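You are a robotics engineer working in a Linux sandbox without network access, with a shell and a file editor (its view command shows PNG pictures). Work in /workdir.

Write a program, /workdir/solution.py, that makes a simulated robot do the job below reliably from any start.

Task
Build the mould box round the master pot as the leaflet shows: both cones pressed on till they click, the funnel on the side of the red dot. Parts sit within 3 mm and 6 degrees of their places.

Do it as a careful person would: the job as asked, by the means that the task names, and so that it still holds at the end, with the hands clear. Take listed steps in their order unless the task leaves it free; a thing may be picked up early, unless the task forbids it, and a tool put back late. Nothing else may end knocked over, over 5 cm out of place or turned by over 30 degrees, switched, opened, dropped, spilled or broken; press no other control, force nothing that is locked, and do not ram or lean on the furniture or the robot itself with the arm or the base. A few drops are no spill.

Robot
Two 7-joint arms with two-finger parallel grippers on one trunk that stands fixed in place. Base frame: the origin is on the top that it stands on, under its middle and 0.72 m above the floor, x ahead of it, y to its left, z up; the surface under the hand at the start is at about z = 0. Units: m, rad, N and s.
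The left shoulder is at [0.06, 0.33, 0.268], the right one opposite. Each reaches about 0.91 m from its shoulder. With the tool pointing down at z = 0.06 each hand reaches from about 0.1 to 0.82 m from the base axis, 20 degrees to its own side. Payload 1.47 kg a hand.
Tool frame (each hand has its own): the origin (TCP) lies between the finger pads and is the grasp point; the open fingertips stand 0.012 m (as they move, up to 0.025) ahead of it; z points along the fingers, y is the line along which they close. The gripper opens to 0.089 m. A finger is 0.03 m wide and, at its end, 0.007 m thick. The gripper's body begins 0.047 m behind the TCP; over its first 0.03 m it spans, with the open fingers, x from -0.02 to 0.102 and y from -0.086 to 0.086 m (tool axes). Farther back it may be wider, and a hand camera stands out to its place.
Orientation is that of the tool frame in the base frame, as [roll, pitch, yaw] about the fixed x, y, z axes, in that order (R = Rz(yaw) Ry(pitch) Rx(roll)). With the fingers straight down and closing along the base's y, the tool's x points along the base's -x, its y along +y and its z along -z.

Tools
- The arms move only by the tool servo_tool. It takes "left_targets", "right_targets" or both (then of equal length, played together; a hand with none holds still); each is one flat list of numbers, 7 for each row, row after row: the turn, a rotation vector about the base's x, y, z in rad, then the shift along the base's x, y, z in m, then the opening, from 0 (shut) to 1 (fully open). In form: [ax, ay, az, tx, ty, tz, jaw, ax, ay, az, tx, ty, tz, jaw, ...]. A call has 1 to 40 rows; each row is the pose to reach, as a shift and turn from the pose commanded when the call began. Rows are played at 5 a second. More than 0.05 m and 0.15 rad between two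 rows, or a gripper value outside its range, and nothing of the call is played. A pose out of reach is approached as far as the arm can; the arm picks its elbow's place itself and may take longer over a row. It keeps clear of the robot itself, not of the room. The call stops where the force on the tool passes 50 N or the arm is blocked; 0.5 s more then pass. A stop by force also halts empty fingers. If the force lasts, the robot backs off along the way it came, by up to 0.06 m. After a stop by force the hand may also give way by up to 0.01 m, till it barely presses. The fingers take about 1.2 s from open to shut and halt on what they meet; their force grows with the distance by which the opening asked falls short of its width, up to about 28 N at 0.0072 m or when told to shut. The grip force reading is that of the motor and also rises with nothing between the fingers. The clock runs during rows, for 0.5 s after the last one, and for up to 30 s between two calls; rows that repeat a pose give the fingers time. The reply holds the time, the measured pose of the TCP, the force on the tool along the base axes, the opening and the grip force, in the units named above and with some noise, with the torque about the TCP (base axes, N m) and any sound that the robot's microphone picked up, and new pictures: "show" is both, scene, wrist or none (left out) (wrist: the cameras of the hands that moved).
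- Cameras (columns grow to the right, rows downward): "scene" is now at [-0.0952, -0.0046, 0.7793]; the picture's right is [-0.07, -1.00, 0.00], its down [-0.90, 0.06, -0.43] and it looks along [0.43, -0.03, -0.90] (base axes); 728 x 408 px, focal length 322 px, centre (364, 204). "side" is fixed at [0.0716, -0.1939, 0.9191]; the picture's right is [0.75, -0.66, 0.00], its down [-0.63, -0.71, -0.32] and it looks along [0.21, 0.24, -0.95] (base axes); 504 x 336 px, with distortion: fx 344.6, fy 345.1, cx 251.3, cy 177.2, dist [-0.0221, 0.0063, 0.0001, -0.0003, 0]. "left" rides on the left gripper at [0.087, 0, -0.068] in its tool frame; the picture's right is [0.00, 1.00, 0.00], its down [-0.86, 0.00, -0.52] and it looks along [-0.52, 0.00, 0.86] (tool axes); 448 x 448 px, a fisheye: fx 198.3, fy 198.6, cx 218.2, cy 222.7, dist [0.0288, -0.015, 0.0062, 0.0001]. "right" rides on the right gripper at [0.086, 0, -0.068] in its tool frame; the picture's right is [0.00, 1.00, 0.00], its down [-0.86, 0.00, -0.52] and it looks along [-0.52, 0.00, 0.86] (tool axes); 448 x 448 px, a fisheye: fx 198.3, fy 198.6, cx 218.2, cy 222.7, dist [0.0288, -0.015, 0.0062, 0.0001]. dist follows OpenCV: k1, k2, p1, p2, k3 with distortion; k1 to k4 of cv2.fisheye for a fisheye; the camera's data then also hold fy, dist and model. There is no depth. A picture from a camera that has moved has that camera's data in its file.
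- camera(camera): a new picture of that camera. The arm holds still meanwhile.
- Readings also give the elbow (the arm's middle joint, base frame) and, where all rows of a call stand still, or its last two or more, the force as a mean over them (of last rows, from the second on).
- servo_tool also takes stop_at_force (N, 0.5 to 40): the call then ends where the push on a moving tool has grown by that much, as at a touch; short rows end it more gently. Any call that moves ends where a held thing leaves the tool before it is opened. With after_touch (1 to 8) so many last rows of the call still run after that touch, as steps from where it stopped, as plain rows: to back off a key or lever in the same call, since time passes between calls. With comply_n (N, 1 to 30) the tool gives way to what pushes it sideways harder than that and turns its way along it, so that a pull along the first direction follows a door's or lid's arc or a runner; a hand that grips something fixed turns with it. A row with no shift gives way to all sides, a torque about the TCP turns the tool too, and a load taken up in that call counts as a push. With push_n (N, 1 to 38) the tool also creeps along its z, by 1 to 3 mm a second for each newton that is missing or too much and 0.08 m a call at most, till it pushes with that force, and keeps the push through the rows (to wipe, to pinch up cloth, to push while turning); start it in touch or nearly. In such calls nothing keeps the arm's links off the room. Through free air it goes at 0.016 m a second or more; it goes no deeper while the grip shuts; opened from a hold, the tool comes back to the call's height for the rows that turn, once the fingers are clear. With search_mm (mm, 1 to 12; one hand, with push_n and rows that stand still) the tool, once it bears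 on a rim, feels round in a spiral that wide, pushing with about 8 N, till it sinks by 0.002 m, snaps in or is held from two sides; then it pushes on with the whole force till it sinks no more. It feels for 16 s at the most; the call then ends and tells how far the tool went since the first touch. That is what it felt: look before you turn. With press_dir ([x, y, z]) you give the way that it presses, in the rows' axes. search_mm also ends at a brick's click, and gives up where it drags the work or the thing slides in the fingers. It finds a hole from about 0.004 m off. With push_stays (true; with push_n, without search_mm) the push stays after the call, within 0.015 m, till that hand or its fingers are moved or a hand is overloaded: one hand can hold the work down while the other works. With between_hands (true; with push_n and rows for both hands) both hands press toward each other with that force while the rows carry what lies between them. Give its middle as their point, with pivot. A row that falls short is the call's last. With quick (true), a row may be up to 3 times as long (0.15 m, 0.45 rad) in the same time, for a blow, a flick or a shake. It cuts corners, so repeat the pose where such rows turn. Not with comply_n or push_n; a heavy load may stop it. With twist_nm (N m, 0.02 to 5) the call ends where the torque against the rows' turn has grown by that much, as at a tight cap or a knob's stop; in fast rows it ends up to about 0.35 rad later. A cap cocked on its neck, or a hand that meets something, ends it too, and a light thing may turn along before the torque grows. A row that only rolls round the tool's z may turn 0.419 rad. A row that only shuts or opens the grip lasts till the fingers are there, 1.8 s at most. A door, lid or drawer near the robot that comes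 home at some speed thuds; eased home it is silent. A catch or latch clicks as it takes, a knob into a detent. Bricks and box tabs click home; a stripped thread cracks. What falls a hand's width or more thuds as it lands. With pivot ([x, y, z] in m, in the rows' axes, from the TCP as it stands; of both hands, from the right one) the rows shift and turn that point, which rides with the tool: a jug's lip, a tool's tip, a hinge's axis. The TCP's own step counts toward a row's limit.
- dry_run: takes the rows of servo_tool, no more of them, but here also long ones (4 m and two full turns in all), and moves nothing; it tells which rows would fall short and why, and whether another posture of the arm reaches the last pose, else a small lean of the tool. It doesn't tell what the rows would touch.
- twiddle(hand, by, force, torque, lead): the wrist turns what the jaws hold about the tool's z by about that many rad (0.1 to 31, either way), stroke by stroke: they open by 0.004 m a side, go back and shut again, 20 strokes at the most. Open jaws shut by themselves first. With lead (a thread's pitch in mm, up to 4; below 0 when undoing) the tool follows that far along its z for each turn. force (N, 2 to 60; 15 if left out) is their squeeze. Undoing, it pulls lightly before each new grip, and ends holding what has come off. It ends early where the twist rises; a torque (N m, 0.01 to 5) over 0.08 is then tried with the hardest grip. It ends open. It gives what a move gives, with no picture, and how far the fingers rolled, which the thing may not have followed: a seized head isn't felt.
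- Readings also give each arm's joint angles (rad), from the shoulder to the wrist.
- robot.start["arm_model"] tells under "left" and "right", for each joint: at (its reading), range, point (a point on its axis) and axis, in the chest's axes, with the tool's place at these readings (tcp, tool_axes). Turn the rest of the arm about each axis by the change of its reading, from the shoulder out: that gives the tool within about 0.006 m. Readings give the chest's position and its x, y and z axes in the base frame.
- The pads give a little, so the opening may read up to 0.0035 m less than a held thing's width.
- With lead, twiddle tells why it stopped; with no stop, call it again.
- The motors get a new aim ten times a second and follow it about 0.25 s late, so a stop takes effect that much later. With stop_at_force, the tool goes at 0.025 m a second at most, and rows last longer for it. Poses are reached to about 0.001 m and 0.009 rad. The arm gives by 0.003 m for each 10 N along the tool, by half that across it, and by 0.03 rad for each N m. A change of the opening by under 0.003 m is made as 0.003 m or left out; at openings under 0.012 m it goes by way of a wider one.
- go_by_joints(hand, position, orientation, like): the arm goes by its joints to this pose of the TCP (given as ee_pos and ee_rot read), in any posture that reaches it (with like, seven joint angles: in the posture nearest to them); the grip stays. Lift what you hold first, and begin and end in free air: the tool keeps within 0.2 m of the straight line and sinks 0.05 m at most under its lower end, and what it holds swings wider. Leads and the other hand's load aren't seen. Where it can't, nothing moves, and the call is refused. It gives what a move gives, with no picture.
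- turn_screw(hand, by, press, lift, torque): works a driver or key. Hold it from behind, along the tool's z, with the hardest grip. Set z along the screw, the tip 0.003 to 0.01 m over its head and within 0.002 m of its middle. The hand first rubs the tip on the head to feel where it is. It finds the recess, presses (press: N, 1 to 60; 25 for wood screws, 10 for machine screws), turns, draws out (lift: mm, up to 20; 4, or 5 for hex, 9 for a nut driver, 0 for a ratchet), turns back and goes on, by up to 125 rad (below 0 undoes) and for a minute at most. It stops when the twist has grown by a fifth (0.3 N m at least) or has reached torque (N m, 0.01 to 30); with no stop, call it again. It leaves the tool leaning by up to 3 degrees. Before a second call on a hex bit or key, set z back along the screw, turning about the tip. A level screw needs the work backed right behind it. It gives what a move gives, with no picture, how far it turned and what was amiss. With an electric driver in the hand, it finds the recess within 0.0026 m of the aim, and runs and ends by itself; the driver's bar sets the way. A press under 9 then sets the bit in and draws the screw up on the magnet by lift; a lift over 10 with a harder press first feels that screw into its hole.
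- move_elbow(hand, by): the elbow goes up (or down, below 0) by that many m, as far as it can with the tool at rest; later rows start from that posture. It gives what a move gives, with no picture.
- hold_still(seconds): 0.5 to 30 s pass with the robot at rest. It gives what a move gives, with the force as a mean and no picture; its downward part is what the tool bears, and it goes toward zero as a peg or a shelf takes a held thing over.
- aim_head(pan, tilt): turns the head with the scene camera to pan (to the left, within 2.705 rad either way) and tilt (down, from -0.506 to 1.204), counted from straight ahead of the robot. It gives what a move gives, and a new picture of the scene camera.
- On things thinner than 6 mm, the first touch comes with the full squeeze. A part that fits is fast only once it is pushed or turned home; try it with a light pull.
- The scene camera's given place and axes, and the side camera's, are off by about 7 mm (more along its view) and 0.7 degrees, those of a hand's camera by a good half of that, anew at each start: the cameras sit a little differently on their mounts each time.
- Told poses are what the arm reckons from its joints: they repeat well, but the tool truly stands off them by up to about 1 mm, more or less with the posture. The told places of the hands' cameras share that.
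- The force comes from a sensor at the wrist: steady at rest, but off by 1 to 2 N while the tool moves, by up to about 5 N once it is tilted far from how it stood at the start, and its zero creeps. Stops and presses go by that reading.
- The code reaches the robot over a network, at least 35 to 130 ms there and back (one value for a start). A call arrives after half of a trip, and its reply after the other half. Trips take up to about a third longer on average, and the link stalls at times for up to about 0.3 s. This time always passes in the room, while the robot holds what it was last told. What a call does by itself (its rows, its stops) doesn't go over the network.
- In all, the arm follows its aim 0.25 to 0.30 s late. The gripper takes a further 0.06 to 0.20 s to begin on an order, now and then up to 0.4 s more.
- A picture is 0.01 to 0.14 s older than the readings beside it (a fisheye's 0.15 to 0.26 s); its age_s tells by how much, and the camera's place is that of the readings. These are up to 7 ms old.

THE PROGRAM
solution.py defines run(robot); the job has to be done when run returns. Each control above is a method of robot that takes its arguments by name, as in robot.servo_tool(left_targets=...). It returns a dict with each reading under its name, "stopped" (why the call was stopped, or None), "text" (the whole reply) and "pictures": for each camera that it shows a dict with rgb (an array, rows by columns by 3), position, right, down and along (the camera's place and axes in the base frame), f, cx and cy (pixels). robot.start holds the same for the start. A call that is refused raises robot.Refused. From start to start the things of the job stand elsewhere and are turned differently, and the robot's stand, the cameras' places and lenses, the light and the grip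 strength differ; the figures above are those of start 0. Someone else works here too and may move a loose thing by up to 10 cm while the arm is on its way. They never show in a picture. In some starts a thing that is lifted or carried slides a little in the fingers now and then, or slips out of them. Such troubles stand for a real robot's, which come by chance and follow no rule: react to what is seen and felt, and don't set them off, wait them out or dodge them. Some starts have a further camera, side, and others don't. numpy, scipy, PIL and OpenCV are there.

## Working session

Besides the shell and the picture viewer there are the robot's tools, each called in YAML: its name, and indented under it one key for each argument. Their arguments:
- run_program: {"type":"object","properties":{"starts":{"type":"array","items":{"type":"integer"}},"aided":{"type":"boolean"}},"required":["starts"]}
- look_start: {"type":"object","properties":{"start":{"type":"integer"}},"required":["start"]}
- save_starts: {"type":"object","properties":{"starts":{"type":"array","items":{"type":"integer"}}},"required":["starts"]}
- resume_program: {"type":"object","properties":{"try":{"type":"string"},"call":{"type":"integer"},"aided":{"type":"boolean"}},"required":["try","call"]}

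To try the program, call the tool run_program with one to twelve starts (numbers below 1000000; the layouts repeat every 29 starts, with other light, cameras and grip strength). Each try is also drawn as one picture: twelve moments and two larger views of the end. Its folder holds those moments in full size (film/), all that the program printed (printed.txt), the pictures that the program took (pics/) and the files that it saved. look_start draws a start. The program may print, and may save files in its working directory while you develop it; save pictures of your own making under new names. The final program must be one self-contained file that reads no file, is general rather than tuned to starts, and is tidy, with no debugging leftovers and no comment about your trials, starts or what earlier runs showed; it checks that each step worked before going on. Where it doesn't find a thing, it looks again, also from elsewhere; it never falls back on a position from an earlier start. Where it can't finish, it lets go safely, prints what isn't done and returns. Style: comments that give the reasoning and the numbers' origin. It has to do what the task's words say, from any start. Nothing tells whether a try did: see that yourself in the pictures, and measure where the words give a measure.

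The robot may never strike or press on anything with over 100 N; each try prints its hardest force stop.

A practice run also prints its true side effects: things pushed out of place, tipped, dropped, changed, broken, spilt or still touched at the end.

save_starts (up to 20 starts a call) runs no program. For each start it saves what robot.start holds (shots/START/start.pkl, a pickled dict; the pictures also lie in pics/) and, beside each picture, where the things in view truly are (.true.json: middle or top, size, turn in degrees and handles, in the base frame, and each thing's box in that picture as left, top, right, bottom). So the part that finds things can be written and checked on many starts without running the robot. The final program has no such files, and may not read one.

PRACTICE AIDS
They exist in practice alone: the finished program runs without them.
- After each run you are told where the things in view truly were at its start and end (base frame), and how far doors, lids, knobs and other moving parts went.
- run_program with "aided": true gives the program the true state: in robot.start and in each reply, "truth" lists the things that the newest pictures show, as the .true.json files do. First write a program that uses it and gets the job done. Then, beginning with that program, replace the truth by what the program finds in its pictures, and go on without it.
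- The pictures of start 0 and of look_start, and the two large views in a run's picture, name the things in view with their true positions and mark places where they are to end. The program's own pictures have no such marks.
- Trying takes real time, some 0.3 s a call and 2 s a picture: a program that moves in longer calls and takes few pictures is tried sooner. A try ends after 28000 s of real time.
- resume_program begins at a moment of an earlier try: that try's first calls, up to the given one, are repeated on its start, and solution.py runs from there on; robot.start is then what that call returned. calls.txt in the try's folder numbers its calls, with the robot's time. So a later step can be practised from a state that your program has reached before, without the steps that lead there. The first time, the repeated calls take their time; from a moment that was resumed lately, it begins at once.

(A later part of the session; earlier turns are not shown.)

```bash
cd /workdir && cat src/c_arm.py src/c_bench.py
```

```text
# --------------------------------------------------------------------------- the arms

class Trouble(Exception):
    """Something did not go as planned; the message says what."""


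class Link:
    """The robot and its latest readings."""

    def __init__(self, robot):
        self.robot, self.readings = robot, dict(robot.start)
        self.clicked = False        # a cone was heard to snap on, and not to pop off since

    def call(self, control, **arguments):
        try:
            reply = getattr(self.robot, control)(**arguments)
        except self.robot.Refused as refusal:
            raise Trouble(f"{control} was refused ({refusal})") from refusal
        if control != "dry_run":
            self.readings.update(reply)
        heard = str(reply.get("heard"))
        self.clicked = "snap" in heard or self.clicked and "pop" not in heard
        trace_call(self, control, arguments, reply)  #DBG
        return reply

    def picture(self, camera):
        return self.call("camera", camera=camera)["pictures"][camera]


ROW_SHIFT, ROW_TURN, MOST_ROWS = 0.04, 0.125, 40     # a row may make 0.05 m and 0.15 rad at most
HAND_CAMERA = frame((0.0865, 0, -0.068), (0, -31.1 * DEG, 0)) @ spot(yaw=np.pi / 2)     # as described
# From the arm model: shoulder to elbow to wrist, the angle of the forearm's axis to that line,
# and the way on from the wrist, first across the tool's z and then along it, to the TCP.
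UPPER_ARM, FOREARM, FOREARM_CRANK, WRIST_LINK, WRIST_BEHIND = 0.298, 0.351, 12.7 * DEG, 0.076, 0.247
GRIPPER_CORNERS = np.array([(0, 40, -15), (0, -40, -15), (55, 0, -75)]) * MM     # fingers and camera

# A held part: its pose in the tool frame, and the fingers' opening when they took it.
Load = namedtuple("Load", "shape held width")


def line(start, end, shift=ROW_SHIFT, turn=ROW_TURN):
    """Poses from just after `start` to `end`, a row apart."""
    count = max(1, int(np.ceil((apart(start, end) / (shift, turn)).max())))
    return [between(start, end, (k + 1) / count) for k in range(count)]


class Arm:
    """One arm, moved by absolute poses, with its fingers and its camera."""

    def __init__(self, link, name):
        self.link, self.name = link, name
        self.side = 1 if name == "left" else -1
        self.shoulder = np.array([0.06, 0.33 * self.side, 0.268])
        # Parked, the arm points outward: above everything on the table, out of the scene
        # camera's way, and with its elbow and its shoulder's housing turned from the work.
        self.park = tool_pose((-0.04, 0.89 * self.side, 0.34), 1.75 * self.side)
        self.mount = HAND_CAMERA
        self.jaw = 1.0
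        self.aim = None         # the pose last commanded, unless a stop has replaced it
        self.load = None

    def reading(self, key):
        return np.array(self.link.readings[f"{self.name}_{key}"], float)

    @property
    def pose(self):
        return frame(self.reading("ee_pos"), Rotation.from_euler("xyz", self.reading("ee_rot")).as_rotvec())

    @property
    def opening(self):
        return float(self.reading("opening"))

    def rows(self, base, path):
        """The servo's flat list; turns beyond half a turn carry on without a jump."""
        rows, last = [], np.zeros(3)
        for pose in path:
            turn = turn_between(base, pose)
            last = min(turn, turn - 2 * np.pi * unit(turn), key=lambda choice: norm(choice - last))
            rows += [*last, *(pose[:3, 3] - base[:3, 3]), self.jaw]
        return {f"{self.name}_targets": [float(number) for number in rows]}

    def play(self, path, **options):
        """Follow poses that are a row apart; returns why it stopped, if it did."""
        base = self.pose
        if self.aim is not None and apart(self.aim, base)[0] > 2 * MM:
            # Rows count from the commanded pose, which lies deeper while the tool presses.
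            base, path = self.aim, line(self.aim, path[0]) + path[1:]
        while path:
            count = sum(1 for _ in itertools.takewhile(lambda pose: apart(base, pose)[1] < 2.8, path[:MOST_ROWS]))
            reply = self.link.call("servo_tool", **self.rows(base, path[:count]), **options)
            base, path = path[count - 1], path[count:]
            stopped = reply["stopped"] or ("out of reach" if "out of reach" in reply["text"] else None)
            self.aim = None if stopped else base
            if self.load and (abs(self.opening - self.load.width) > 3 * MM or "left the tool" in str(stopped)):
                raise Trouble("it slipped")
            if stopped:
                return stopped
        return None

    def follow(self, path):
        """Move through free air, where any stop is a mishap."""
        stopped = self.play(path)
        if apart(self.pose, path[-1])[0] > (0.003 if stopped else 0.01):
            raise Trouble(f"the {self.name} arm did not get there ({stopped})")

    def move(self, target, shift=ROW_SHIFT):
        self.follow(line(self.pose, target, shift))

    def settle(self, target):
        """Friction leaves the arm up to a millimetre off, as its readings show: make that up."""
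        for _ in range(3):
            if (apart(self.pose, target) < (0.3 * MM, 0.003)).all():
                break
            self.move(target)

    def feel(self, target, force, shift=3 * MM):
        """Move slowly till the target or a touch; tells whether it touched."""
        return bool(self.play(line(self.pose, target, shift), stop_at_force=force))

    def grip(self, opening):
        self.jaw = float(np.clip(opening / FULL_OPENING, 0, 1))
        self.play([self.pose] * 2)

    def look(self):
        """A picture from this hand; it waits a moment, as pictures are up to 0.26 s old."""
        self.play([self.pose])
        trace_look(self)  #DBG
        return View(self.link.picture(self.name), self.pose, self.mount, self.opening)

    def reaches(self, *legs):
        """Ask the robot whether it could follow some paths in turn from where it stands."""
        stride = sum(map(len, legs)) // (MOST_ROWS - len(legs)) + 1
        path = [pose for leg in legs for pose in leg[::-stride][::-1]]
        try:
            return "every row is in reach" in self.link.call("dry_run", **self.rows(self.pose, path))["text"]
        except Trouble:
            return False

    def is_wound_up(self):
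        """Whether the servo has let the elbow sink aside or flipped the wrist."""
        _, _, upper_twist, _, twist, bend, _ = self.reading("joint angles")
        _, plain_twist, *_ = self.posture(self.pose)
        return abs(upper_twist) > 1.1 or abs(twist * -self.side - plain_twist) > 1.2 or bend < 0.1

    def unwind(self):
        """Go to the parking pose by the joints, into the posture with the elbow straight up."""
        self.aim = None
        self.link.call("go_by_joints", hand=self.name, position=self.park[:3, 3].tolist(),
                       orientation=Rotation.from_matrix(self.park[:3, :3]).as_euler("xyz").tolist(),
                       like=[-1.75, 0.34, 0, 1.28, 0, 1.52, 0])

    def polar(self, tool):
        """A tool pose as radius and bearing from the shoulder, height, roll, and two leans.

        The roll is the heading less the bearing.  It is about what the last joint has to
        give, so a move that changes it evenly never winds that joint past its stop.
        """
        offset, heading = tool[:3, 3] - self.shoulder, azimuth(upright(tool)[:3, 0])
        return np.array([norm(offset[:2]), azimuth(offset), tool[2, 3], wrap(heading - azimuth(offset)),
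                         *carry(spot(yaw=-heading), lean_turn(tool))[:2]])

    def swing(self, start, end):
        """Poses a row apart on an arc round the shoulder."""
        first, last = self.polar(start), self.polar(end)
        if apart(start, self.pose)[1] < 1e-6:       # near half a turn, only the joint tells which way round
            joint = self.side * self.reading("joint angles")[6]
            first[3] = joint + wrap(first[3] - joint)
        poses = []
        for radius, bearing, height, roll, *lean in np.linspace(first, last, 60):
            position = self.shoulder * (1, 1, 0) + radius * level(bearing) + UP * height
            poses.append(spot(*position, bearing + roll) @ frame(turn=(*lean, 0)) @ FINGERS_DOWN)
        rows = np.cumsum([0] + [(apart(*pair) / (ROW_SHIFT, ROW_TURN)).max() for pair in zip(poses, poses[1:])])
        marks = np.interp(np.linspace(0, rows[-1], int(rows[-1]) + 2)[1:], rows, np.arange(60))
        return [between(poses[int(mark)], poses[min(int(mark) + 1, 59)], mark % 1) for mark in marks]

    def posture(self, tool):
        """The arm with its elbow up: the wrist's place from the shoulder, and the last three joints."""
        fingers = tool[:3, 2]
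        wrist = last_joint = carry(tool, -UP * WRIST_BEHIND) - self.shoulder
        for _ in range(3):
            reach, out = norm(wrist), level(azimuth(wrist))
            cosine = (reach ** 2 + FOREARM ** 2 - UPPER_ARM ** 2) / (2 * reach * FOREARM)
            slope = np.arcsin(wrist[2] / reach) - np.arccos(np.clip(cosine, -1, 1)) - FOREARM_CRANK
            forearm = out * np.cos(slope) + UP * np.sin(slope)
            link = unit(forearm - (forearm @ fingers) * fingers)
            wrist = last_joint - WRIST_LINK * link
        hinge, elbow = unit(np.cross(forearm, fingers)), np.cross(UP, out)
        twist = np.arctan2(np.cross(elbow, hinge) @ forearm, elbow @ hinge)
        return wrist, twist, np.arccos(forearm @ fingers), np.arctan2(link @ tool[:3, 1], link @ tool[:3, 0])

    def strain(self, tool):
        """How awkward a pose is: 0 is easy, from 3 on it is hardly reached.

        The wrist can be 0.63 m from the shoulder at most, its joints end at about 3 rad, and it
        flips when straight.  The robot keeps a wrist 0.2 m from the axes of both pedestals, a
        gripper 0.11 m, and both of them 0.1 m from the trunk's.
        """
        wrist, twist, bend, roll = self.posture(tool)
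        own, other = self.shoulder[:2], self.shoulder[:2] * (1, -1)
        hand, joint = carry(tool, GRIPPER_CORNERS)[:, :2], carry(tool, -UP * WRIST_BEHIND)[:2]
        excess = [(norm(wrist) - 0.59) / 0.015, (abs(twist) - 1.6) / 0.3, (abs(roll) - 2.2) / 0.4,
                  (0.45 - bend) / 0.15, (bend - 2.1) / 0.15,
                  (0.25 - norm(joint - own)) / 0.016, (0.26 - norm(own + wrist[:2] - other)) / 0.02,
                  (0.135 - min(norm(hand - own).min(), norm(hand - other).min())) / 0.008,
                  (0.115 - norm(hand).min()) / 0.01, (0.15 - norm(joint)) / 0.015]
        return np.maximum(excess, 0).sum()


# --------------------------------------------------------------------------- the map

# How well a loose thing is known: as a patch of colour, by a fit, or by a fit from above.
# From the side, a lying cone can have the outline of a standing one.
GLIMPSED, FITTED, SURE = range(3)


class Loose:
    """A loose thing as last seen."""

    def __init__(self, shape, pose, grade=GLIMPSED):
        self.shape, self.pose, self.grade = shape, pose, grade

    @property
    def centre(self):
        return carry(self.pose, colour_centre(self.shape))


KIT = {LONG_WALL: 2, SHORT_WALL: 2, POT: 1, BRIDGE: 1, FUNNEL: 1, CONE: 2, PIN: 1, HOLDER: 1}
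# Things that show a part's colour too, if only as a fringe.
ALIKE = {PIN: (RACK, LONG_WALL), HOLDER: (RACK, LONG_WALL, PIN), BRIDGE: (POT, *WALLS), LONG_WALL: (PIN,)}
# Pads and fingers are steered by close measurement and may pass nearer than the rest.
LEEWAY = np.array([5, 5, 3, 3] + [0] * 9) * MM
LEAST_ROOM = 5.5 * MM
LEAST_MERIT = 0.28      # right fits have 0.4 to 0.9, fits to something else about 0.2


class Bench:
    """What is known of the table: the fixed things, the parts built in, the loose things."""

    def __init__(self):
        self.plate = self.rack = self.leaflet = None
        self.built = {}         # by step: (shape, its pose in the plate's frame)
        self.loose = []
        self.tumbled = set()    # the shapes of which one may lie in any way at all

    def on_plate(self):
        """What stands on the plate, in its frame."""
        return [(BOSS, np.eye(4)), *((PEG, peg) for peg in PEGS), *self.built.values()]

    def things(self, without=None):
        """Everything as (shape, pose)."""
        things = [(COLUMN, spot(x, y)) for x, y in ((0, 0), (0.06, 0.33), (0.06, -0.33))]
        if self.plate is not None:
            things += [(PLATE, self.plate), *((shape, self.plate @ seat) for shape, seat in self.on_plate())]
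        if self.rack is not None:
            things.append((RACK, self.rack))
        if self.leaflet is not None:
            things.append((LEAFLET, self.leaflet @ LEAFLET_SHEET))
        return things + [(thing.shape, thing.pose) for thing in self.loose if thing is not without]

    def of(self, shape):
        return [thing for thing in self.loose if thing.shape is shape]

    def free_slots(self, shape):
        """The poses in the rack's empty slots for a wall."""
        slots = [self.rack @ slot for wall, slot in RACK_SLOTS if wall is shape]
        return [slot for slot in slots
                if all(apart(thing.pose, slot)[0] > 0.02 or thing.grade < SURE for thing in self.of(shape))]

    def gaps(self, pose, boxes, things):
        """How far each of some boxes is from the table and from the things."""
        gaps, back = np.minimum(lowest_points(pose, boxes), AMPLE), inverse(pose)
        for shape, place in things:
            if box_distances(boxes, carry(back @ place, shape.middle)).min() < shape.radius + AMPLE:
                gaps = np.minimum(gaps, clearances(inverse(place) @ pose, boxes, shape.skin))
        return gaps

    def crowding(self, tool, opening, things):
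        """A cost that grows as the gripper nears things: 0 with room to spare, inf without room."""
        room = self.gaps(tool, gripper_boxes(opening), things) + LEEWAY
        return np.inf if room.min() < LEAST_ROOM else np.maximum(1 - room / 0.014, 0).sum() * 2

    def floor_under(self, point):
        """The height of the level surface at a point: table, plate, boss or rack."""
        levels = [shape.high[2] for shape, pose in ((PLATE, self.plate), (BOSS, self.plate), (RACK, self.rack))
                  if pose is not None and (np.abs(carry(inverse(pose), point)[:2]) < shape.high[:2]).all()]
        return max(levels, default=0.0)

    def blobs(self, view, shape):
        """The patches of a part's colour that nothing well known accounts for."""
        known = [thing for thing in self.things() if thing[0] in (LEAFLET, *ALIKE.get(shape, ()))]
        known += [(other, self.plate @ seat) for other, seat in (RED_DOT, *self.built.values())
                  if other.tint == shape.tint]
        known += [(shape, thing.pose) for thing in self.of(shape) if thing.grade == SURE]
        height = carry(resting(shape, RESTS[shape][0], 0), colour_centre(shape))[2]
        blobs = view.blobs(shape.tint, height, *np.array(AREAS[shape]) * 1e-4, known)
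        # Beyond these bounds lie the floor, the neighbouring kit and the side table.
        return [blob for blob in blobs
                if abs(blob[:, 1].mean() - self.plate[1, 3]) < 0.47 and -0.03 < blob[:, 0].mean() < 0.75]

    def survey(self, view):
        """Bring the loose things up to date with a picture."""
        for shape, count in KIT.items():
            if shape in WALLS and shape not in self.tumbled:
                continue
            self.loose = [thing for thing in self.loose if not (thing.shape is shape and self.misses(view, thing))]
            for blob in sorted(self.blobs(view, shape), key=len):
                new = self.sighting(view, shape, blob)
                same = [old for old in self.of(shape)
                        if old.grade < SURE and norm(new.centre - old.centre) < max(shape.radius * 0.6, 0.014)]
                if all(new.grade >= old.grade for old in same):
                    self.loose = [thing for thing in self.loose if thing not in same] + [new]
            # With all parts of a kind accounted for, older fits and mere glimpses are mistakes.
            count -= sum(other is shape for other, _ in self.built.values())
            ranked = sorted(self.of(shape)[::-1], key=lambda thing: -thing.grade)
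            if sum(thing.grade > GLIMPSED for thing in ranked) >= count:
                self.loose = [thing for thing in self.loose if thing not in ranked[count:]]

    def sighting(self, view, shape, blob):
        """Fit a patch that is near and well inside the picture; just note any other."""
        pixels = view.pixels(blob)
        floor = self.floor_under(view.on_level(pixels.mean(0), 0.025))
        pose = resting(shape, RESTS[shape][0], azimuth(np.linalg.eigh(np.cov(blob[:, :2].T))[1][:, 1]), floor)
        centre = carry(pose, colour_centre(shape))
        glimpse = Loose(shape, shifted(pose, view.on_level(pixels.mean(0), centre[2]) - centre))
        ring = glimpse.centre + 0.7 * shape.radius * np.array([level(k * np.pi / 4) for k in range(8)])
        if (shape in WALLS or view.bend is None or not view.shows(ring).all()
                or norm(glimpse.centre - view.eye) > 0.15 + 4 * shape.radius):
            return glimpse
        fit = identify(view, shape, blob, floor, self.round_about(shape))
        if fit.merit < LEAST_MERIT:
            return glimpse
        steep = unit(view.eye - glimpse.centre)[2] > np.cos(22 * DEG) and shape not in self.tumbled
        if steep: trace_fit("sure", fit)  #DBG
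        return Loose(shape, fit.pose, SURE if steep else FITTED)

    def round_about(self, shape):
        """Everything but the loose things that might be the very part that is being looked for."""
        doubtful = [thing.pose for thing in self.loose
                    if thing.grade == GLIMPSED or thing.shape is shape and thing.grade < SURE]
        return [thing for thing in self.things() if not any(thing[1] is pose for pose in doubtful)]

    def misses(self, view, thing):
        """Whether a close picture gives a clear sight of a thing's place, and hardly of its colour."""
        if view.bend is None or norm(thing.centre - view.eye) > 0.3:
            return False
        skin = thing.shape.skin[coloured(thing.shape, thing.shape.skin)]
        points = carry(thing.pose, 0.7 * skin[::len(skin) // 40 + 1] + 0.3 * colour_centre(thing.shape))
        clear = view.shows(points)
        for shape, pose in self.things(without=thing):
            clear &= ~shape.blocks(carry(inverse(pose), view.eye), carry(inverse(pose), points))
        return clear.mean() > 0.5 and view.sample(view.mask(thing.shape.tint), points[None, clear]).mean() < 0.15
```

```bash
cd /workdir && sed -n 1,270p src/d_hands.py
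```

```text
# --------------------------------------------------------------------------- ways to take a part

# Where the pads pinch a part: the point (x, z) between them, the part's axis along which they
# close, and the width there (mm).  First those with which it can be built in, then those that
# only serve to move it aside or to hand it over.
PINCHES = {CONE: ([(0, 10, "y", 15)], []),
           POT: ([(0, 24, "y", 51)], []),
           PIN: ([(0, 50, "y", 20)], [(0, 18, "y", 6.6), (0, 30, "z", 60)]),
           FUNNEL: ([(0, 36, "y", 40)], []),
           BRIDGE: ([(x, 16, "y", 34) for x in (0, 15, -15, 30, -30)],
                    [(x, 16, "y", 34) for x in (45, -45, 56, -56)] + [(x, 16, "z", 16) for x in (20, -20)]),
           LONG_WALL: ([(x, 70, "y", 6) for x in (0, 15, -15, 28, -28, 40, -40, 54, -54)],
                       [(0, 14, "y", 6), (58, 20, "y", 6), (-58, 20, "y", 6), (20, 42, "z", 84), (-20, 42, "z", 84)]),
           SHORT_WALL: ([(x, 64, "y", 6) for x in (0, 12, -12, 26, -26)],
                        [(0, 14, "y", 6), (49, 63, "y", 6), (-49, 63, "y", 6), (28, 42, "z", 84), (-28, 42, "z", 84)])}
# That point's place on the pads (along their x and back from the tip, mm) and the tilts of the
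# tool (degrees, the best first), for a part that stands, or lies and is to be stood up.
STANDING = {CONE: (0, 4, [0, 15]), LONG_WALL: (0, 12, [0, 20, -15, 40, -30, 60]), SHORT_WALL: (0, 10, [0, 20, -15, 40])}
LYING = {CONE: (-10, 6, [-5, 0, 5]), PIN: (-7, 8, [-13, -7, 0, 7]), FUNNEL: (0, 9, [-10, 0, -20, 10]),
         POT: (0, 12, [-20, -10, -28])}
HEADINGS = np.arange(0, 360, 15) * DEG
SPARE = 16 * MM         # the open fingers leave this much more than a part's width
HOVER = 0.06            # from here a hand looks at the part before it goes down to it

Grasp = namedtuple("Grasp", "cost tool width opening")


def lies(pose):
    return abs(pose[2, 2]) < 0.7


def closing_lines(shape, pose, axis, anyhow):
    """The directions along which the fingers may close; a steep one would put a finger underneath."""
    if shape is CONE and anyhow:        # it is about as long as it is thick
        return map(level, HEADINGS)
    if shape.spun and axis == "y":
        lines = [pose[:3, :3] @ level(angle) for angle in HEADINGS]
    else:
        lines = [sign * pose[:3, "xyz".index(axis)] for sign in (1, -1)]
    return [line for line in lines if abs(line[2]) < (0.85 if not shape.spun else 0.3 if anyhow else 0.2)]


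def grasps(shape, pose, floor, anyhow=False):
    """Ways to take a part as it rests; `anyhow` adds those with which it can't be built in."""
    best_pad, from_tip, tilts = (LYING if lies(pose) else STANDING).get(shape, (0, 9, [0, 20, -15, 40, -25, 55]))
    pinches, pads = PINCHES[shape][0], [best_pad]
    if anyhow:
        pinches, best_pad, tilts = pinches + PINCHES[shape][1], 0, [0, 25, -15, 45, -25, 60]
        pads = [0, 4, -4, 8, -8, 12, -12] if shape is CONE else [0, 9, -9]
    for x, z, axis, width in pinches:
        point, width = carry(pose, np.array([x, 0, z]) * MM), width * MM
        for across in closing_lines(shape, pose, axis, anyhow):
            if shape is CONE and anyhow:
                width = np.ptp(carry(pose, shape.ridges[:, 0]) @ across)
            down = unit(across * across[2] - UP)
            square = frame(point, Rotation.from_matrix(np.array([np.cross(across, down), across, down]).T).as_rotvec())
            for (rank, tilt), pad in itertools.product(enumerate(tilts), pads):
                tool = square @ frame(turn=(0, tilt * DEG, 0)) @ frame((-pad * MM, 0, from_tip * MM - tip_ahead(width)))
                cost = 0.5 * rank + abs(x) / 25 + abs(pad - best_pad) / 20 + 4 * abs(across[2])
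                for spare, extra in ((SPARE, 0), (SPARE / 2, 1.5)):
                    opening = min(width + spare, FULL_OPENING)
                    tips = min(lowest_points(tool, gripper_boxes(gap)[:2]).min() for gap in (width, opening))
                    lift = max(0, floor + 1.5 * MM - tips) / -down[2]
                    if lift < (from_tip - 3 * shape.spun) * MM:     # the pads must pass a round part's middle
                        yield Grasp(cost + extra, backed(tool, lift), width, opening)


def takeovers(shape, giver, width):
    """The grasps, in a part's frame, that keep clear of a gripper that holds it."""
    for grasp in sorted(grasps(shape, np.eye(4), -1), key=lambda grasp: grasp.cost):
        if grasp.opening > grasp.width + 0.9 * SPARE and all(
                gap_between((raised(grasp.tool, back), grasp.opening), (giver, width + 6 * MM)) > 3.5 * MM
                for back in (0, 0.015, 0.03, 0.05)):
            yield grasp


def all_round(pose):
    """A round part's pose at each heading."""
    return [turned(pose, UP * heading, pose[:3, 3]) for heading in HEADINGS]


# --------------------------------------------------------------------------- getting about

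class Mover:
    """Both arms, and how they get about among the things of the bench."""

    def __init__(self, robot):
        self.link = Link(robot)
        self.arms = [Arm(self.link, name) for name in ("left", "right")]
        self.bench = Bench()

    def other(self, arm):
        return self.arms[arm is self.arms[0]]

    def is_clear(self, tool, opening, load, things):
        bodies = [(tool, gripper_boxes(opening))] + ([(tool @ load.held, load.shape.box)] if load else [])
        return all(self.bench.gaps(*body, things).min() >= 0.012 for body in bodies)

    def leg(self, arm, start, end, opening, load, things):
        """A clear way between two poses, as low as may be: up, round the shoulder, down; or None."""
        lowest = max(start[2, 3], end[2, 3])
        for height in np.arange(lowest, max(lowest, 0.36) + 0.01, 0.025):
            first, last = (raised(pose, height - pose[2, 3]) for pose in (start, end))
            arc = arm.swing(first, last)
            if all(self.is_clear(pose, opening, load, things) for pose in arc):
                # The corners are repeated, as the arm lags and would cut them.
                return [*line(start, first), first, *arc, last, *line(last, end)]
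        return None

    def routes(self, arm, start, end, opening, load, things):
        """Clear ways to a pose, the easiest first.

        A wrist that leans while it swings can pass through its straight posture and flip, so
        it may stay upright on the way.  Cramped places are best reached low, from out in front.
        """
        front = np.array([0.32, 0.1 * arm.side, 0.2])
        low = min(start, end, key=lambda pose: pose[2, 3])
        choices = [[], [shifted(low, front - low[:3, 3])], [tool_pose(front, -0.7 * arm.side)]]
        steep = [upright(pose) for pose in (start, end) if pose[2, 2] > -0.9]
        if steep:
            choices += [steep, steep[:1], steep[1:]][:2 * len(steep) - 1]

        def cost(corners):
            arc = [pose for pair in zip(corners, corners[1:]) for pose in arm.swing(*pair)]
            return max(map(arm.strain, arc[::2])) + 0.03 * len(arc)

        for corners in sorted(([start, *vias, end] for vias in choices), key=cost):
            legs = [self.leg(arm, *pair, opening, load, things) for pair in zip(corners, corners[1:])]
            if all(legs) and all(self.is_clear(via, opening, load, things) for via in corners[1:-1]):
                yield sum(legs, [])

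    def way_to(self, arm, end, opening, things, *then):
        """A clear path to a pose from which the arm could also follow some further paths, or None."""
        return next((path for path in self.routes(arm, arm.pose, end, opening, arm.load, things)
                     if arm.reaches(path, *then)), None)

    def park(self, arm):
        if apart(arm.pose, arm.park)[0] > 0.02:
            path = self.way_to(arm, arm.park, arm.opening, self.bench.things())
            if path:
                arm.follow(path)
            else:
                arm.feel(raised(arm.pose, max(0, 0.3 - arm.pose[2, 3])), 10, 5 * MM)
                if arm.pose[2, 3] < 0.2:
                    raise Trouble(f"the {arm.name} arm has no clear way out")
        if apart(arm.pose, arm.park)[0] > 0.02 or arm.is_wound_up():
            trace("unwind", arm.name, arm.reading("joint angles"))  #DBG
            arm.unwind()

    def make_way(self, arm):
        """One arm works at a time, and it begins in a plain posture."""
        self.park(self.other(arm))
        if not arm.load and arm.is_wound_up():
            self.park(arm)

    def effort(self, arm, tool):
        """The cost of a pose to an arm: its strain, and a little for the way there."""
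        here, there = arm.polar(arm.pose), arm.polar(tool)
        return arm.strain(tool) + 0.2 * abs(here[3] - there[3]) + 1.5 * apart(arm.pose, tool)[0]

    def go_to_best(self, arms, tools, hover, opening, costs=0):
        """Go to above the best of some tool poses; returns the arm and that pose's index."""
        things = self.bench.things()
        costs = np.add(costs, [self.bench.crowding(tool, opening, things) for tool in tools])
        options = [(self.effort(arm, tool) + costs[k], k, arm) for arm in arms for k, tool in enumerate(tools)]
        for cost, k, arm in sorted(options, key=lambda option: option[0])[:24]:
            if cost < np.inf:
                self.make_way(arm)
                above = raised(tools[k], hover)
                path = self.way_to(arm, above, opening, things, line(above, tools[k]))
                if path:
                    arm.follow(path)
                    return arm, k
        raise Trouble("no clear pose is in reach")

    def go_to_see(self, arms, point, height, ahead, headings):
        """Bring a camera to a height over a point and so far ahead of it; returns the arm.

        Where that is cramped, it may be higher, farther back, or tilted to look straight down.
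        """
        tools, costs = [], []
        for heading, more, back, tilt in itertools.product(headings, (0, 0.04, 0.08), (0, 0.05), (0, 30)):
            tool = tool_pose(point + UP * (height + more) + level(heading) * (ahead - back), heading, tilt * DEG)
            tools.append(tool @ frame(-HAND_CAMERA[:3, 3]))
            costs.append(more * 50 + back * 40 + tilt / 20)
        return self.go_to_best(arms, tools, 0, FULL_OPENING, costs)[0]

    def go_over(self, point, height):
        return self.go_to_see(self.arms, point, height, 0.02, HEADINGS[::2])

    def look(self, arm):
        view = arm.look()
        self.bench.survey(view)
        trace_view(self, view)  #DBG
        return view

    def look_round(self, arms, point, height):
        """Pictures of a point from three sides, or as many as can be reached."""
        views, bearing = [], azimuth(point - arms[0].shoulder)
        for roll, rise in ((1.7, 0), (0, 0.05), (-1.7, 0)):
            with contextlib.suppress(Trouble):
                headings = bearing + roll + np.array([0, 0.3, -0.3])
                views.append(self.go_to_see(arms, point, height + rise, 0.066, headings).look())
        return views


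# --------------------------------------------------------------------------- finding parts

class Finder(Mover):
    """Finds a part and makes sure how it lies."""

    def __init__(self, robot):
        super().__init__(robot)
        self.mirages = []       # places where a close look showed no such part

    def searches(self, shape):
        """Look farther each time: with the scene camera, then with the hands all over the table."""
        yield
        self.bench.tumbled.add(shape)
        for arm in self.arms:
            self.park(arm)
        self.bench.survey(View(self.link.picture("scene")))
        yield
        middle = self.bench.plate[:3, 3]
        for point in [middle, *(np.array([x, middle[1] + y, 0]) for x, side in ((0.17, 1), (0.42, -1))
                                for y in np.array([-0.33, -0.11, 0.11, 0.33]) * side)]:
            with contextlib.suppress(Trouble):
                self.look(self.go_over(point, 0.23))
            yield
        self.mirages = []

    def locate(self, shape):
        """The part of a kind to take next: one that has fallen, else a well known one near the plate."""
        bench = self.bench
        sign = 1 if shape in bench.tumbled else -1
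        for _ in self.searches(shape):
            things = [thing for thing in bench.of(shape)
                      if thing.grade == SURE or all(norm(thing.centre - place) > 0.02 for place in self.mirages)]
            if things:
                return min(things, key=lambda thing: (sign * (thing.grade > (FITTED if sign > 0 else GLIMPSED)),
                                                      norm(thing.centre - bench.plate[:3, 3])))
        raise Trouble("it was not found")

    def examine(self, thing, seats):
        """Make sure of a thing by a look from above; of one that may have tumbled, from all sides."""
        bench, shape = self.bench, thing.shape
        if thing.grade == SURE:
            return thing
        height = 0.19 if shape in WALLS else 0.13
        for more in (0, 0.03):
            arm = self.go_over(thing.centre, height + more)
            view = self.look(arm)
            near = [other for other in bench.of(shape) if other.grade < SURE or norm(other.centre - view.eye) < 0.22]
            if not near:
                raise Trouble("it is no longer where it was")
            thing = min(near, key=lambda other: norm(other.centre - thing.centre) + (other.grade == SURE) * (shape in bench.tumbled))
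            if thing.grade == SURE:
                return thing
            if shape in bench.tumbled and unit(view.eye - thing.centre)[2] > 0.9:
                break
        views, blobs = [], []
        for view in [view, *self.look_round([arm, self.other(arm)], thing.centre, height + 0.02)]:
            line_of_sight = unit(thing.centre - view.eye)
            near = [blob for blob in bench.blobs(view, shape)
                    if norm(np.cross(blob - view.eye, line_of_sight)).min() < 0.6 * shape.radius + 0.015]
            if near:
                views.append(view)
                blobs.append(np.vstack(near))
```

```bash
cd /workdir && sed -n 270,510p src/d_hands.py
```

```text
                blobs.append(np.vstack(near))
        likely = [*seats, *bench.free_slots(shape), *([thing.pose] if thing.grade == FITTED else [])]
        likely = [pose for pose in likely if norm(carry(pose, colour_centre(shape)) - thing.centre) < 0.08]
        fit = identify_tumbled(views, blobs, shape, likely, bench.round_about(shape)) if len(views) > 1 else None
        if fit: trace_fit("tumbled", fit)  #DBG
        if not fit or fit.merit < LEAST_MERIT * 0.7:
            self.mirages.append(thing.centre)
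            bench.loose.remove(thing)
            raise Trouble("it could not be made out")
        thing.pose, thing.grade = fit.pose, SURE
        bench.loose = [other for other in bench.loose if other.grade > GLIMPSED
                       or norm(other.centre - thing.centre) > shape.radius or other.shape is not shape]
        bench.tumbled.discard(shape)
        trace_view(self, view)  #DBG
        return thing


# --------------------------------------------------------------------------- taking and carrying

MEETING = np.array([0.33, 0, 0.24])     # where the hands meet: clear of trunk, box and leaflet


class Hands(Finder):
    """Takes parts, carries them, and puts them down."""

    def __init__(self, robot):
        super().__init__(robot)
        self.failed = []        # the tool poses of grasps that came to nothing

    def room_for(self, grasp, thing):
        """The crowding of a grasp, with the fingers open and shut."""
        bench = self.bench
        cost = bench.crowding(grasp.tool, grasp.opening, bench.things())
        if cost < np.inf and bench.crowding(grasp.tool, grasp.width, bench.things(without=thing)) == np.inf:
            return np.inf
        return cost + 2 * sum((apart(grasp.tool, tool) < (0.006, 0.2)).all() for tool in self.failed)

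    def options(self, thing, goals, anyhow):
        """(cost, arm, grasp, the tool's pose at a goal), the best first.  Without goals, a hand-over follows."""
        bench, others = self.bench, self.bench.things(without=thing)
        picks = [(grasp.cost + room + self.effort(arm, grasp.tool), arm, grasp)
                 for grasp in grasps(thing.shape, thing.pose, bench.floor_under(thing.centre), anyhow)
                 for room in [self.room_for(grasp, thing)] if room < np.inf for arm in self.arms]
        picks.sort(key=lambda pick: pick[0])
        trace(f"   {len(picks)} picks")  #DBG
        if not goals:
            return ((cost, arm, grasp, None) for cost, arm, grasp in picks[:200]
                    if any(takeovers(thing.shape, inverse(thing.pose) @ grasp.tool, grasp.width)))
        options, rooms = [], {}
        for (cost, arm, grasp), goal in itertools.product(picks[:80], goals):
            place = goal @ inverse(thing.pose) @ grasp.tool
            key = arm, np.round(place, 3).tobytes()
            if key not in rooms:        # from below, the camera would not see the seat
                rooms[key] = np.inf if place[2, 0] < -0.5 else bench.crowding(place, grasp.width + SPARE, others)
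                rooms[key] += arm.strain(place) if rooms[key] < np.inf else 0
            if rooms[key] < np.inf:
                options.append((cost + rooms[key] + 0.1 * apart(grasp.tool, place)[1], arm, grasp, place))
        return sorted(options, key=lambda option: option[0])

    def plan(self, thing, goals, anyhow):
        """The best way to take a thing: the arm, the grasp, and the path to above it; or None.

        The robot is asked about the whole errand, as the way to one pose decides the posture
        in which the arm goes on to the next.
        """
        things, others = self.bench.things(), self.bench.things(without=thing)
        refused = []
        for cost, arm, grasp, place in self.options(thing, goals, anyhow):
            if any(other is arm and (apart(pose, tool) < (0.015, 0.25)).all()
                   for other, pose in refused for tool in (grasp.tool, place) if tool is not None):
                continue
            self.make_way(arm)
            above = backed(grasp.tool, HOVER)
            dip = line(above, grasp.tool), line(grasp.tool, raised(above, 0.04))
            free = all(self.bench.crowding(backed(grasp.tool, back), grasp.opening, things) < np.inf
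                       for back in (0.01, 0.025, HOVER))
            path = free and self.way_to(arm, above, grasp.opening, things, *dip)
            if path and (place is None or any(
                    arm.reaches(path, *dip, onward, line(onward[-1], place))
                    for onward in self.routes(arm, dip[1][-1], raised(place, HOVER), grasp.width,
                                              Load(thing.shape, inverse(grasp.tool) @ thing.pose, 0), others))):
                trace(f"plan {arm.name} cost {cost:.1f} pick {show(grasp.tool)} open {grasp.opening * 1000:.0f} place {show(place)} refused {len(refused)}")  #DBG
                return arm, grasp, path
            refused.append((arm, place if path else grasp.tool))
            if len(refused) > 60:
                break
        trace(f"no plan: refused {len(refused)}")  #DBG
        return None

    def take(self, thing, goals, anyhow=False):
        """Pick a thing up in a way that suits one of the goal poses; returns the arm, or None if there is none."""
        plan = self.plan(thing, goals, anyhow)
        if not plan:
            return None
        arm, grasp, path = plan
        arm.jaw = grasp.opening / FULL_OPENING
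        arm.follow(path)
        tool = self.refine(arm, thing) @ grasp.tool
        self.failed.append(tool)
        thing.grade = GLIMPSED      # till it is in the hand: a grasp that fails may have moved it
        arm.move(backed(tool, HOVER))
        self.close_on(arm, thing.shape, thing.pose, grasp._replace(tool=tool), backed(tool, 3 * MM))
        self.failed.pop()
        self.bench.loose.remove(thing)
        arm.move(backed(arm.pose, 0.04), 0.015)
        return arm

    def refine(self, arm, thing):
        """Measure a thing from just above its grasp; returns the correction of its pose."""
        view, shape, before = arm.look(), thing.shape, thing.pose
        if shape in WALLS:      # in the rack it may lean a little
            freedom = dict(shift=(0.003, 0.003, 0.001 if lies(before) else 0.0003), turn=(0.02, 0.003, 0.02),
                           axes=before[:3, :3], creases=True)
        else:
            freedom = dict(shift=(0.003, 0.003, 0), turn=(0, 0, 0.01))
        fit = fit_free([view], shape, before, reaches=[7, 4, 3, 2 if shape in WALLS else 3],
                       others=self.bench.things(without=thing), **freedom)
        trace_fit("found", fit)  #DBG
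        if fit.merit < LEAST_MERIT or fit.count < 12:
            thing.grade = GLIMPSED
        thing.pose = fit.pose
        self.bench.survey(view)
        if thing.grade < SURE or thing not in self.bench.loose:
            raise Trouble("it is not as it was")
        return fit.pose @ inverse(before)

    def close_on(self, arm, shape, pose, grasp, near):
        """Feel the way to a grasp, by way of a pose near it, and shut the fingers."""
        if arm.feel(near, 4, 5 * MM):
            raise Trouble("the fingers touched something on the way to it")
        arm.settle(near)
        arm.feel(grasp.tool, 3)
        arm.grip(0)
        trace(f"gripped {arm.opening * 1000:.1f} of {grasp.width * 1000:.0f}; off {np.round((arm.pose - grasp.tool)[:3, 3] * 1000, 1)} F {arm.reading('force')}")  #DBG
        # The pads give by up to 3.5 mm, and a cone that is taken askew turns straight.
        if not (15 * MM if shape is CONE else grasp.width) - 4.5 * MM < arm.opening < grasp.width + 2.5 * MM:
            arm.grip(grasp.opening)
            raise Trouble("the fingers did not close on it")
        held = inverse(arm.pose) @ pose
        held[1, 3] -= carry(inverse(arm.pose), grasp.tool[:3, 3])[1]      # the fingers centre what they take
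        arm.load = Load(shape, held, arm.opening)

    def bring(self, arm, goals, hover):
        """Carry the load to above the best of its goal poses, which is returned."""
        tools = [goal @ inverse(arm.load.held) for goal in goals]
        return goals[self.go_to_best([arm], tools, hover, min(arm.opening + SPARE, FULL_OPENING))[1]]

    def let_go(self, arm, pose):
        """Leave the load at a pose and rise from it; returns it as a loose thing."""
        thing, arm.load = Loose(arm.load.shape, pose), None
        self.bench.loose.append(thing)
        arm.grip(arm.opening + SPARE)
        arm.move(backed(arm.pose, 0.025), 0.01)
        arm.move(raised(arm.pose, HOVER - 0.025))
        return thing

    def put_down(self, arm, goals):
        """Set the load down gently at one of some poses."""
        goal = self.bring(arm, goals, 0.02)
        touched = arm.feel(raised(goal @ inverse(arm.load.held), -2 * MM), 2, 2 * MM)
        trace("put down", touched, np.round((arm.pose @ arm.load.held - goal)[:3, 3] * 1000, 1))  #DBG
        self.let_go(arm, goal)
        self.look(arm)

    def free_spot(self, shape, pose, without=None):
        """A part's pose, at each heading, where the table has the most room and both arms reach well."""
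        bench, centre = self.bench, carry(pose, colour_centre(shape))
        points = np.vstack([carry(place, other.skin[::3]) for other, place in bench.things(without)])
        spots = grid_on((0, bench.plate[1, 3], 0), level(0), level(np.pi / 2), ((0.16, 0.5), (-0.38, 0.1)), 0.02)
        spots = spots[norm(spots - centre) > 0.03]
        room = np.minimum(cKDTree(points[:, :2]).query(spots[:, :2])[0], shape.radius + 0.06)
        target = spots[(room - 0.1 * norm(spots - (0.33, 0, 0))).argmax()]
        pose = shifted(pose, target - (*centre[:2], carry(pose, shape.ridges[:, 0])[:, 2].min()))
        return [turned(pose, UP * heading, target) for heading in HEADINGS]

    def move_aside(self, thing):
        """Put a thing that can't be taken properly where, and turned so, that it can."""
        poses = self.free_spot(thing.shape, thing.pose, thing)
        others = self.bench.things(without=thing)
        costs = [min((grasp.cost + self.bench.crowding(grasp.tool, grasp.opening, others)
                      + min(arm.strain(grasp.tool) for arm in self.arms)
                      for grasp in grasps(thing.shape, pose, 0) if grasp.tool[:3, 0] @ pose[:3, 2] > -0.7),
                     default=0) for pose in poses]
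        goals = [pose for pose, cost in zip(poses, costs) if cost <= min(costs) + 1]
        arm = self.take(thing, goals, anyhow=True)
        if arm:
            self.put_down(arm, goals)
        return bool(arm)

    def meetings(self, giver, goals):
        """(the giver's pose, the part's pose, the taker's grasp in the part's frame), the best first."""
        taker, (shape, held, width), things = self.other(giver), giver.load, self.bench.things()
        takes = []
        for grasp in itertools.islice(takeovers(shape, inverse(held), width), 12):
            takes.append((grasp.cost + min(taker.strain(goal @ grasp.tool)
                                           + self.bench.crowding(goal @ grasp.tool, grasp.opening, things)
                                           for goal in goals), grasp))
        options = []
        for heading, tilt, roll in itertools.product(HEADINGS, (0, 45, 90), (0, 45, -45, 90, -90)):
            giving = tool_pose(MEETING, heading, tilt * DEG) @ frame(turn=(roll * DEG, 0, 0))
            strain = giver.strain(giving)
            if strain > 2 or giving[1, 2] * giver.side > 0.1 or not self.is_clear(giving, width, giver.load, things):
                continue
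            for cost, grasp in takes:       # each hand comes from its own side, and not from below
                taking = giving @ held @ grasp.tool
                if taking[1, 2] * taker.side < 0.1 and taking[2, 2] < 0.2:
                    cost += strain + taker.strain(taking) + giving[2, 2] + taking[2, 2]
                    options.append((cost, giving, giving @ held, grasp))
        return [option[1:] for option in sorted(options, key=lambda option: option[0]) if option[0] < np.inf]

    def hand_over(self, giver, goals):
        """Pass the load to the other hand, which takes it the right way up; returns that arm."""
        taker, shape, things = self.other(giver), giver.load.shape, self.bench.things()
        for giving, pose, grasp in self.meetings(giver, goals)[:24]:
            path = self.way_to(giver, giving, giver.opening, things)
            if not path:
                continue
            giver.follow(path)
            before = pose @ raised(grasp.tool, 0.08)
            path = self.way_to(taker, before, grasp.opening, [*things, (shape, pose)], line(before, pose @ grasp.tool))
            if path:
                break
        else:
            raise Trouble("the hands can't meet")
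        trace("meeting", show(giving), show(pose @ grasp.tool))  #DBG
        taker.jaw = grasp.opening / FULL_OPENING
        taker.follow(path)
        fit = fit_free([giver.look(), taker.look()], shape, pose, 0.003, 0.05, [10, 6, 4, 3])
        trace_fit("handed", fit)  #DBG
        pose = fit.pose if fit.merit > LEAST_MERIT else pose
        taker.move(pose @ raised(grasp.tool, 0.05))
        self.close_on(taker, shape, pose, grasp._replace(tool=pose @ grasp.tool), pose @ raised(grasp.tool, 3 * MM))
        giver.load = None
        giver.grip(giver.opening + SPARE)
        giver.move(giver.pose @ spot(z=-0.05), 0.01)
        giver.move(giver.pose @ spot(z=-0.05))
        return taker
```

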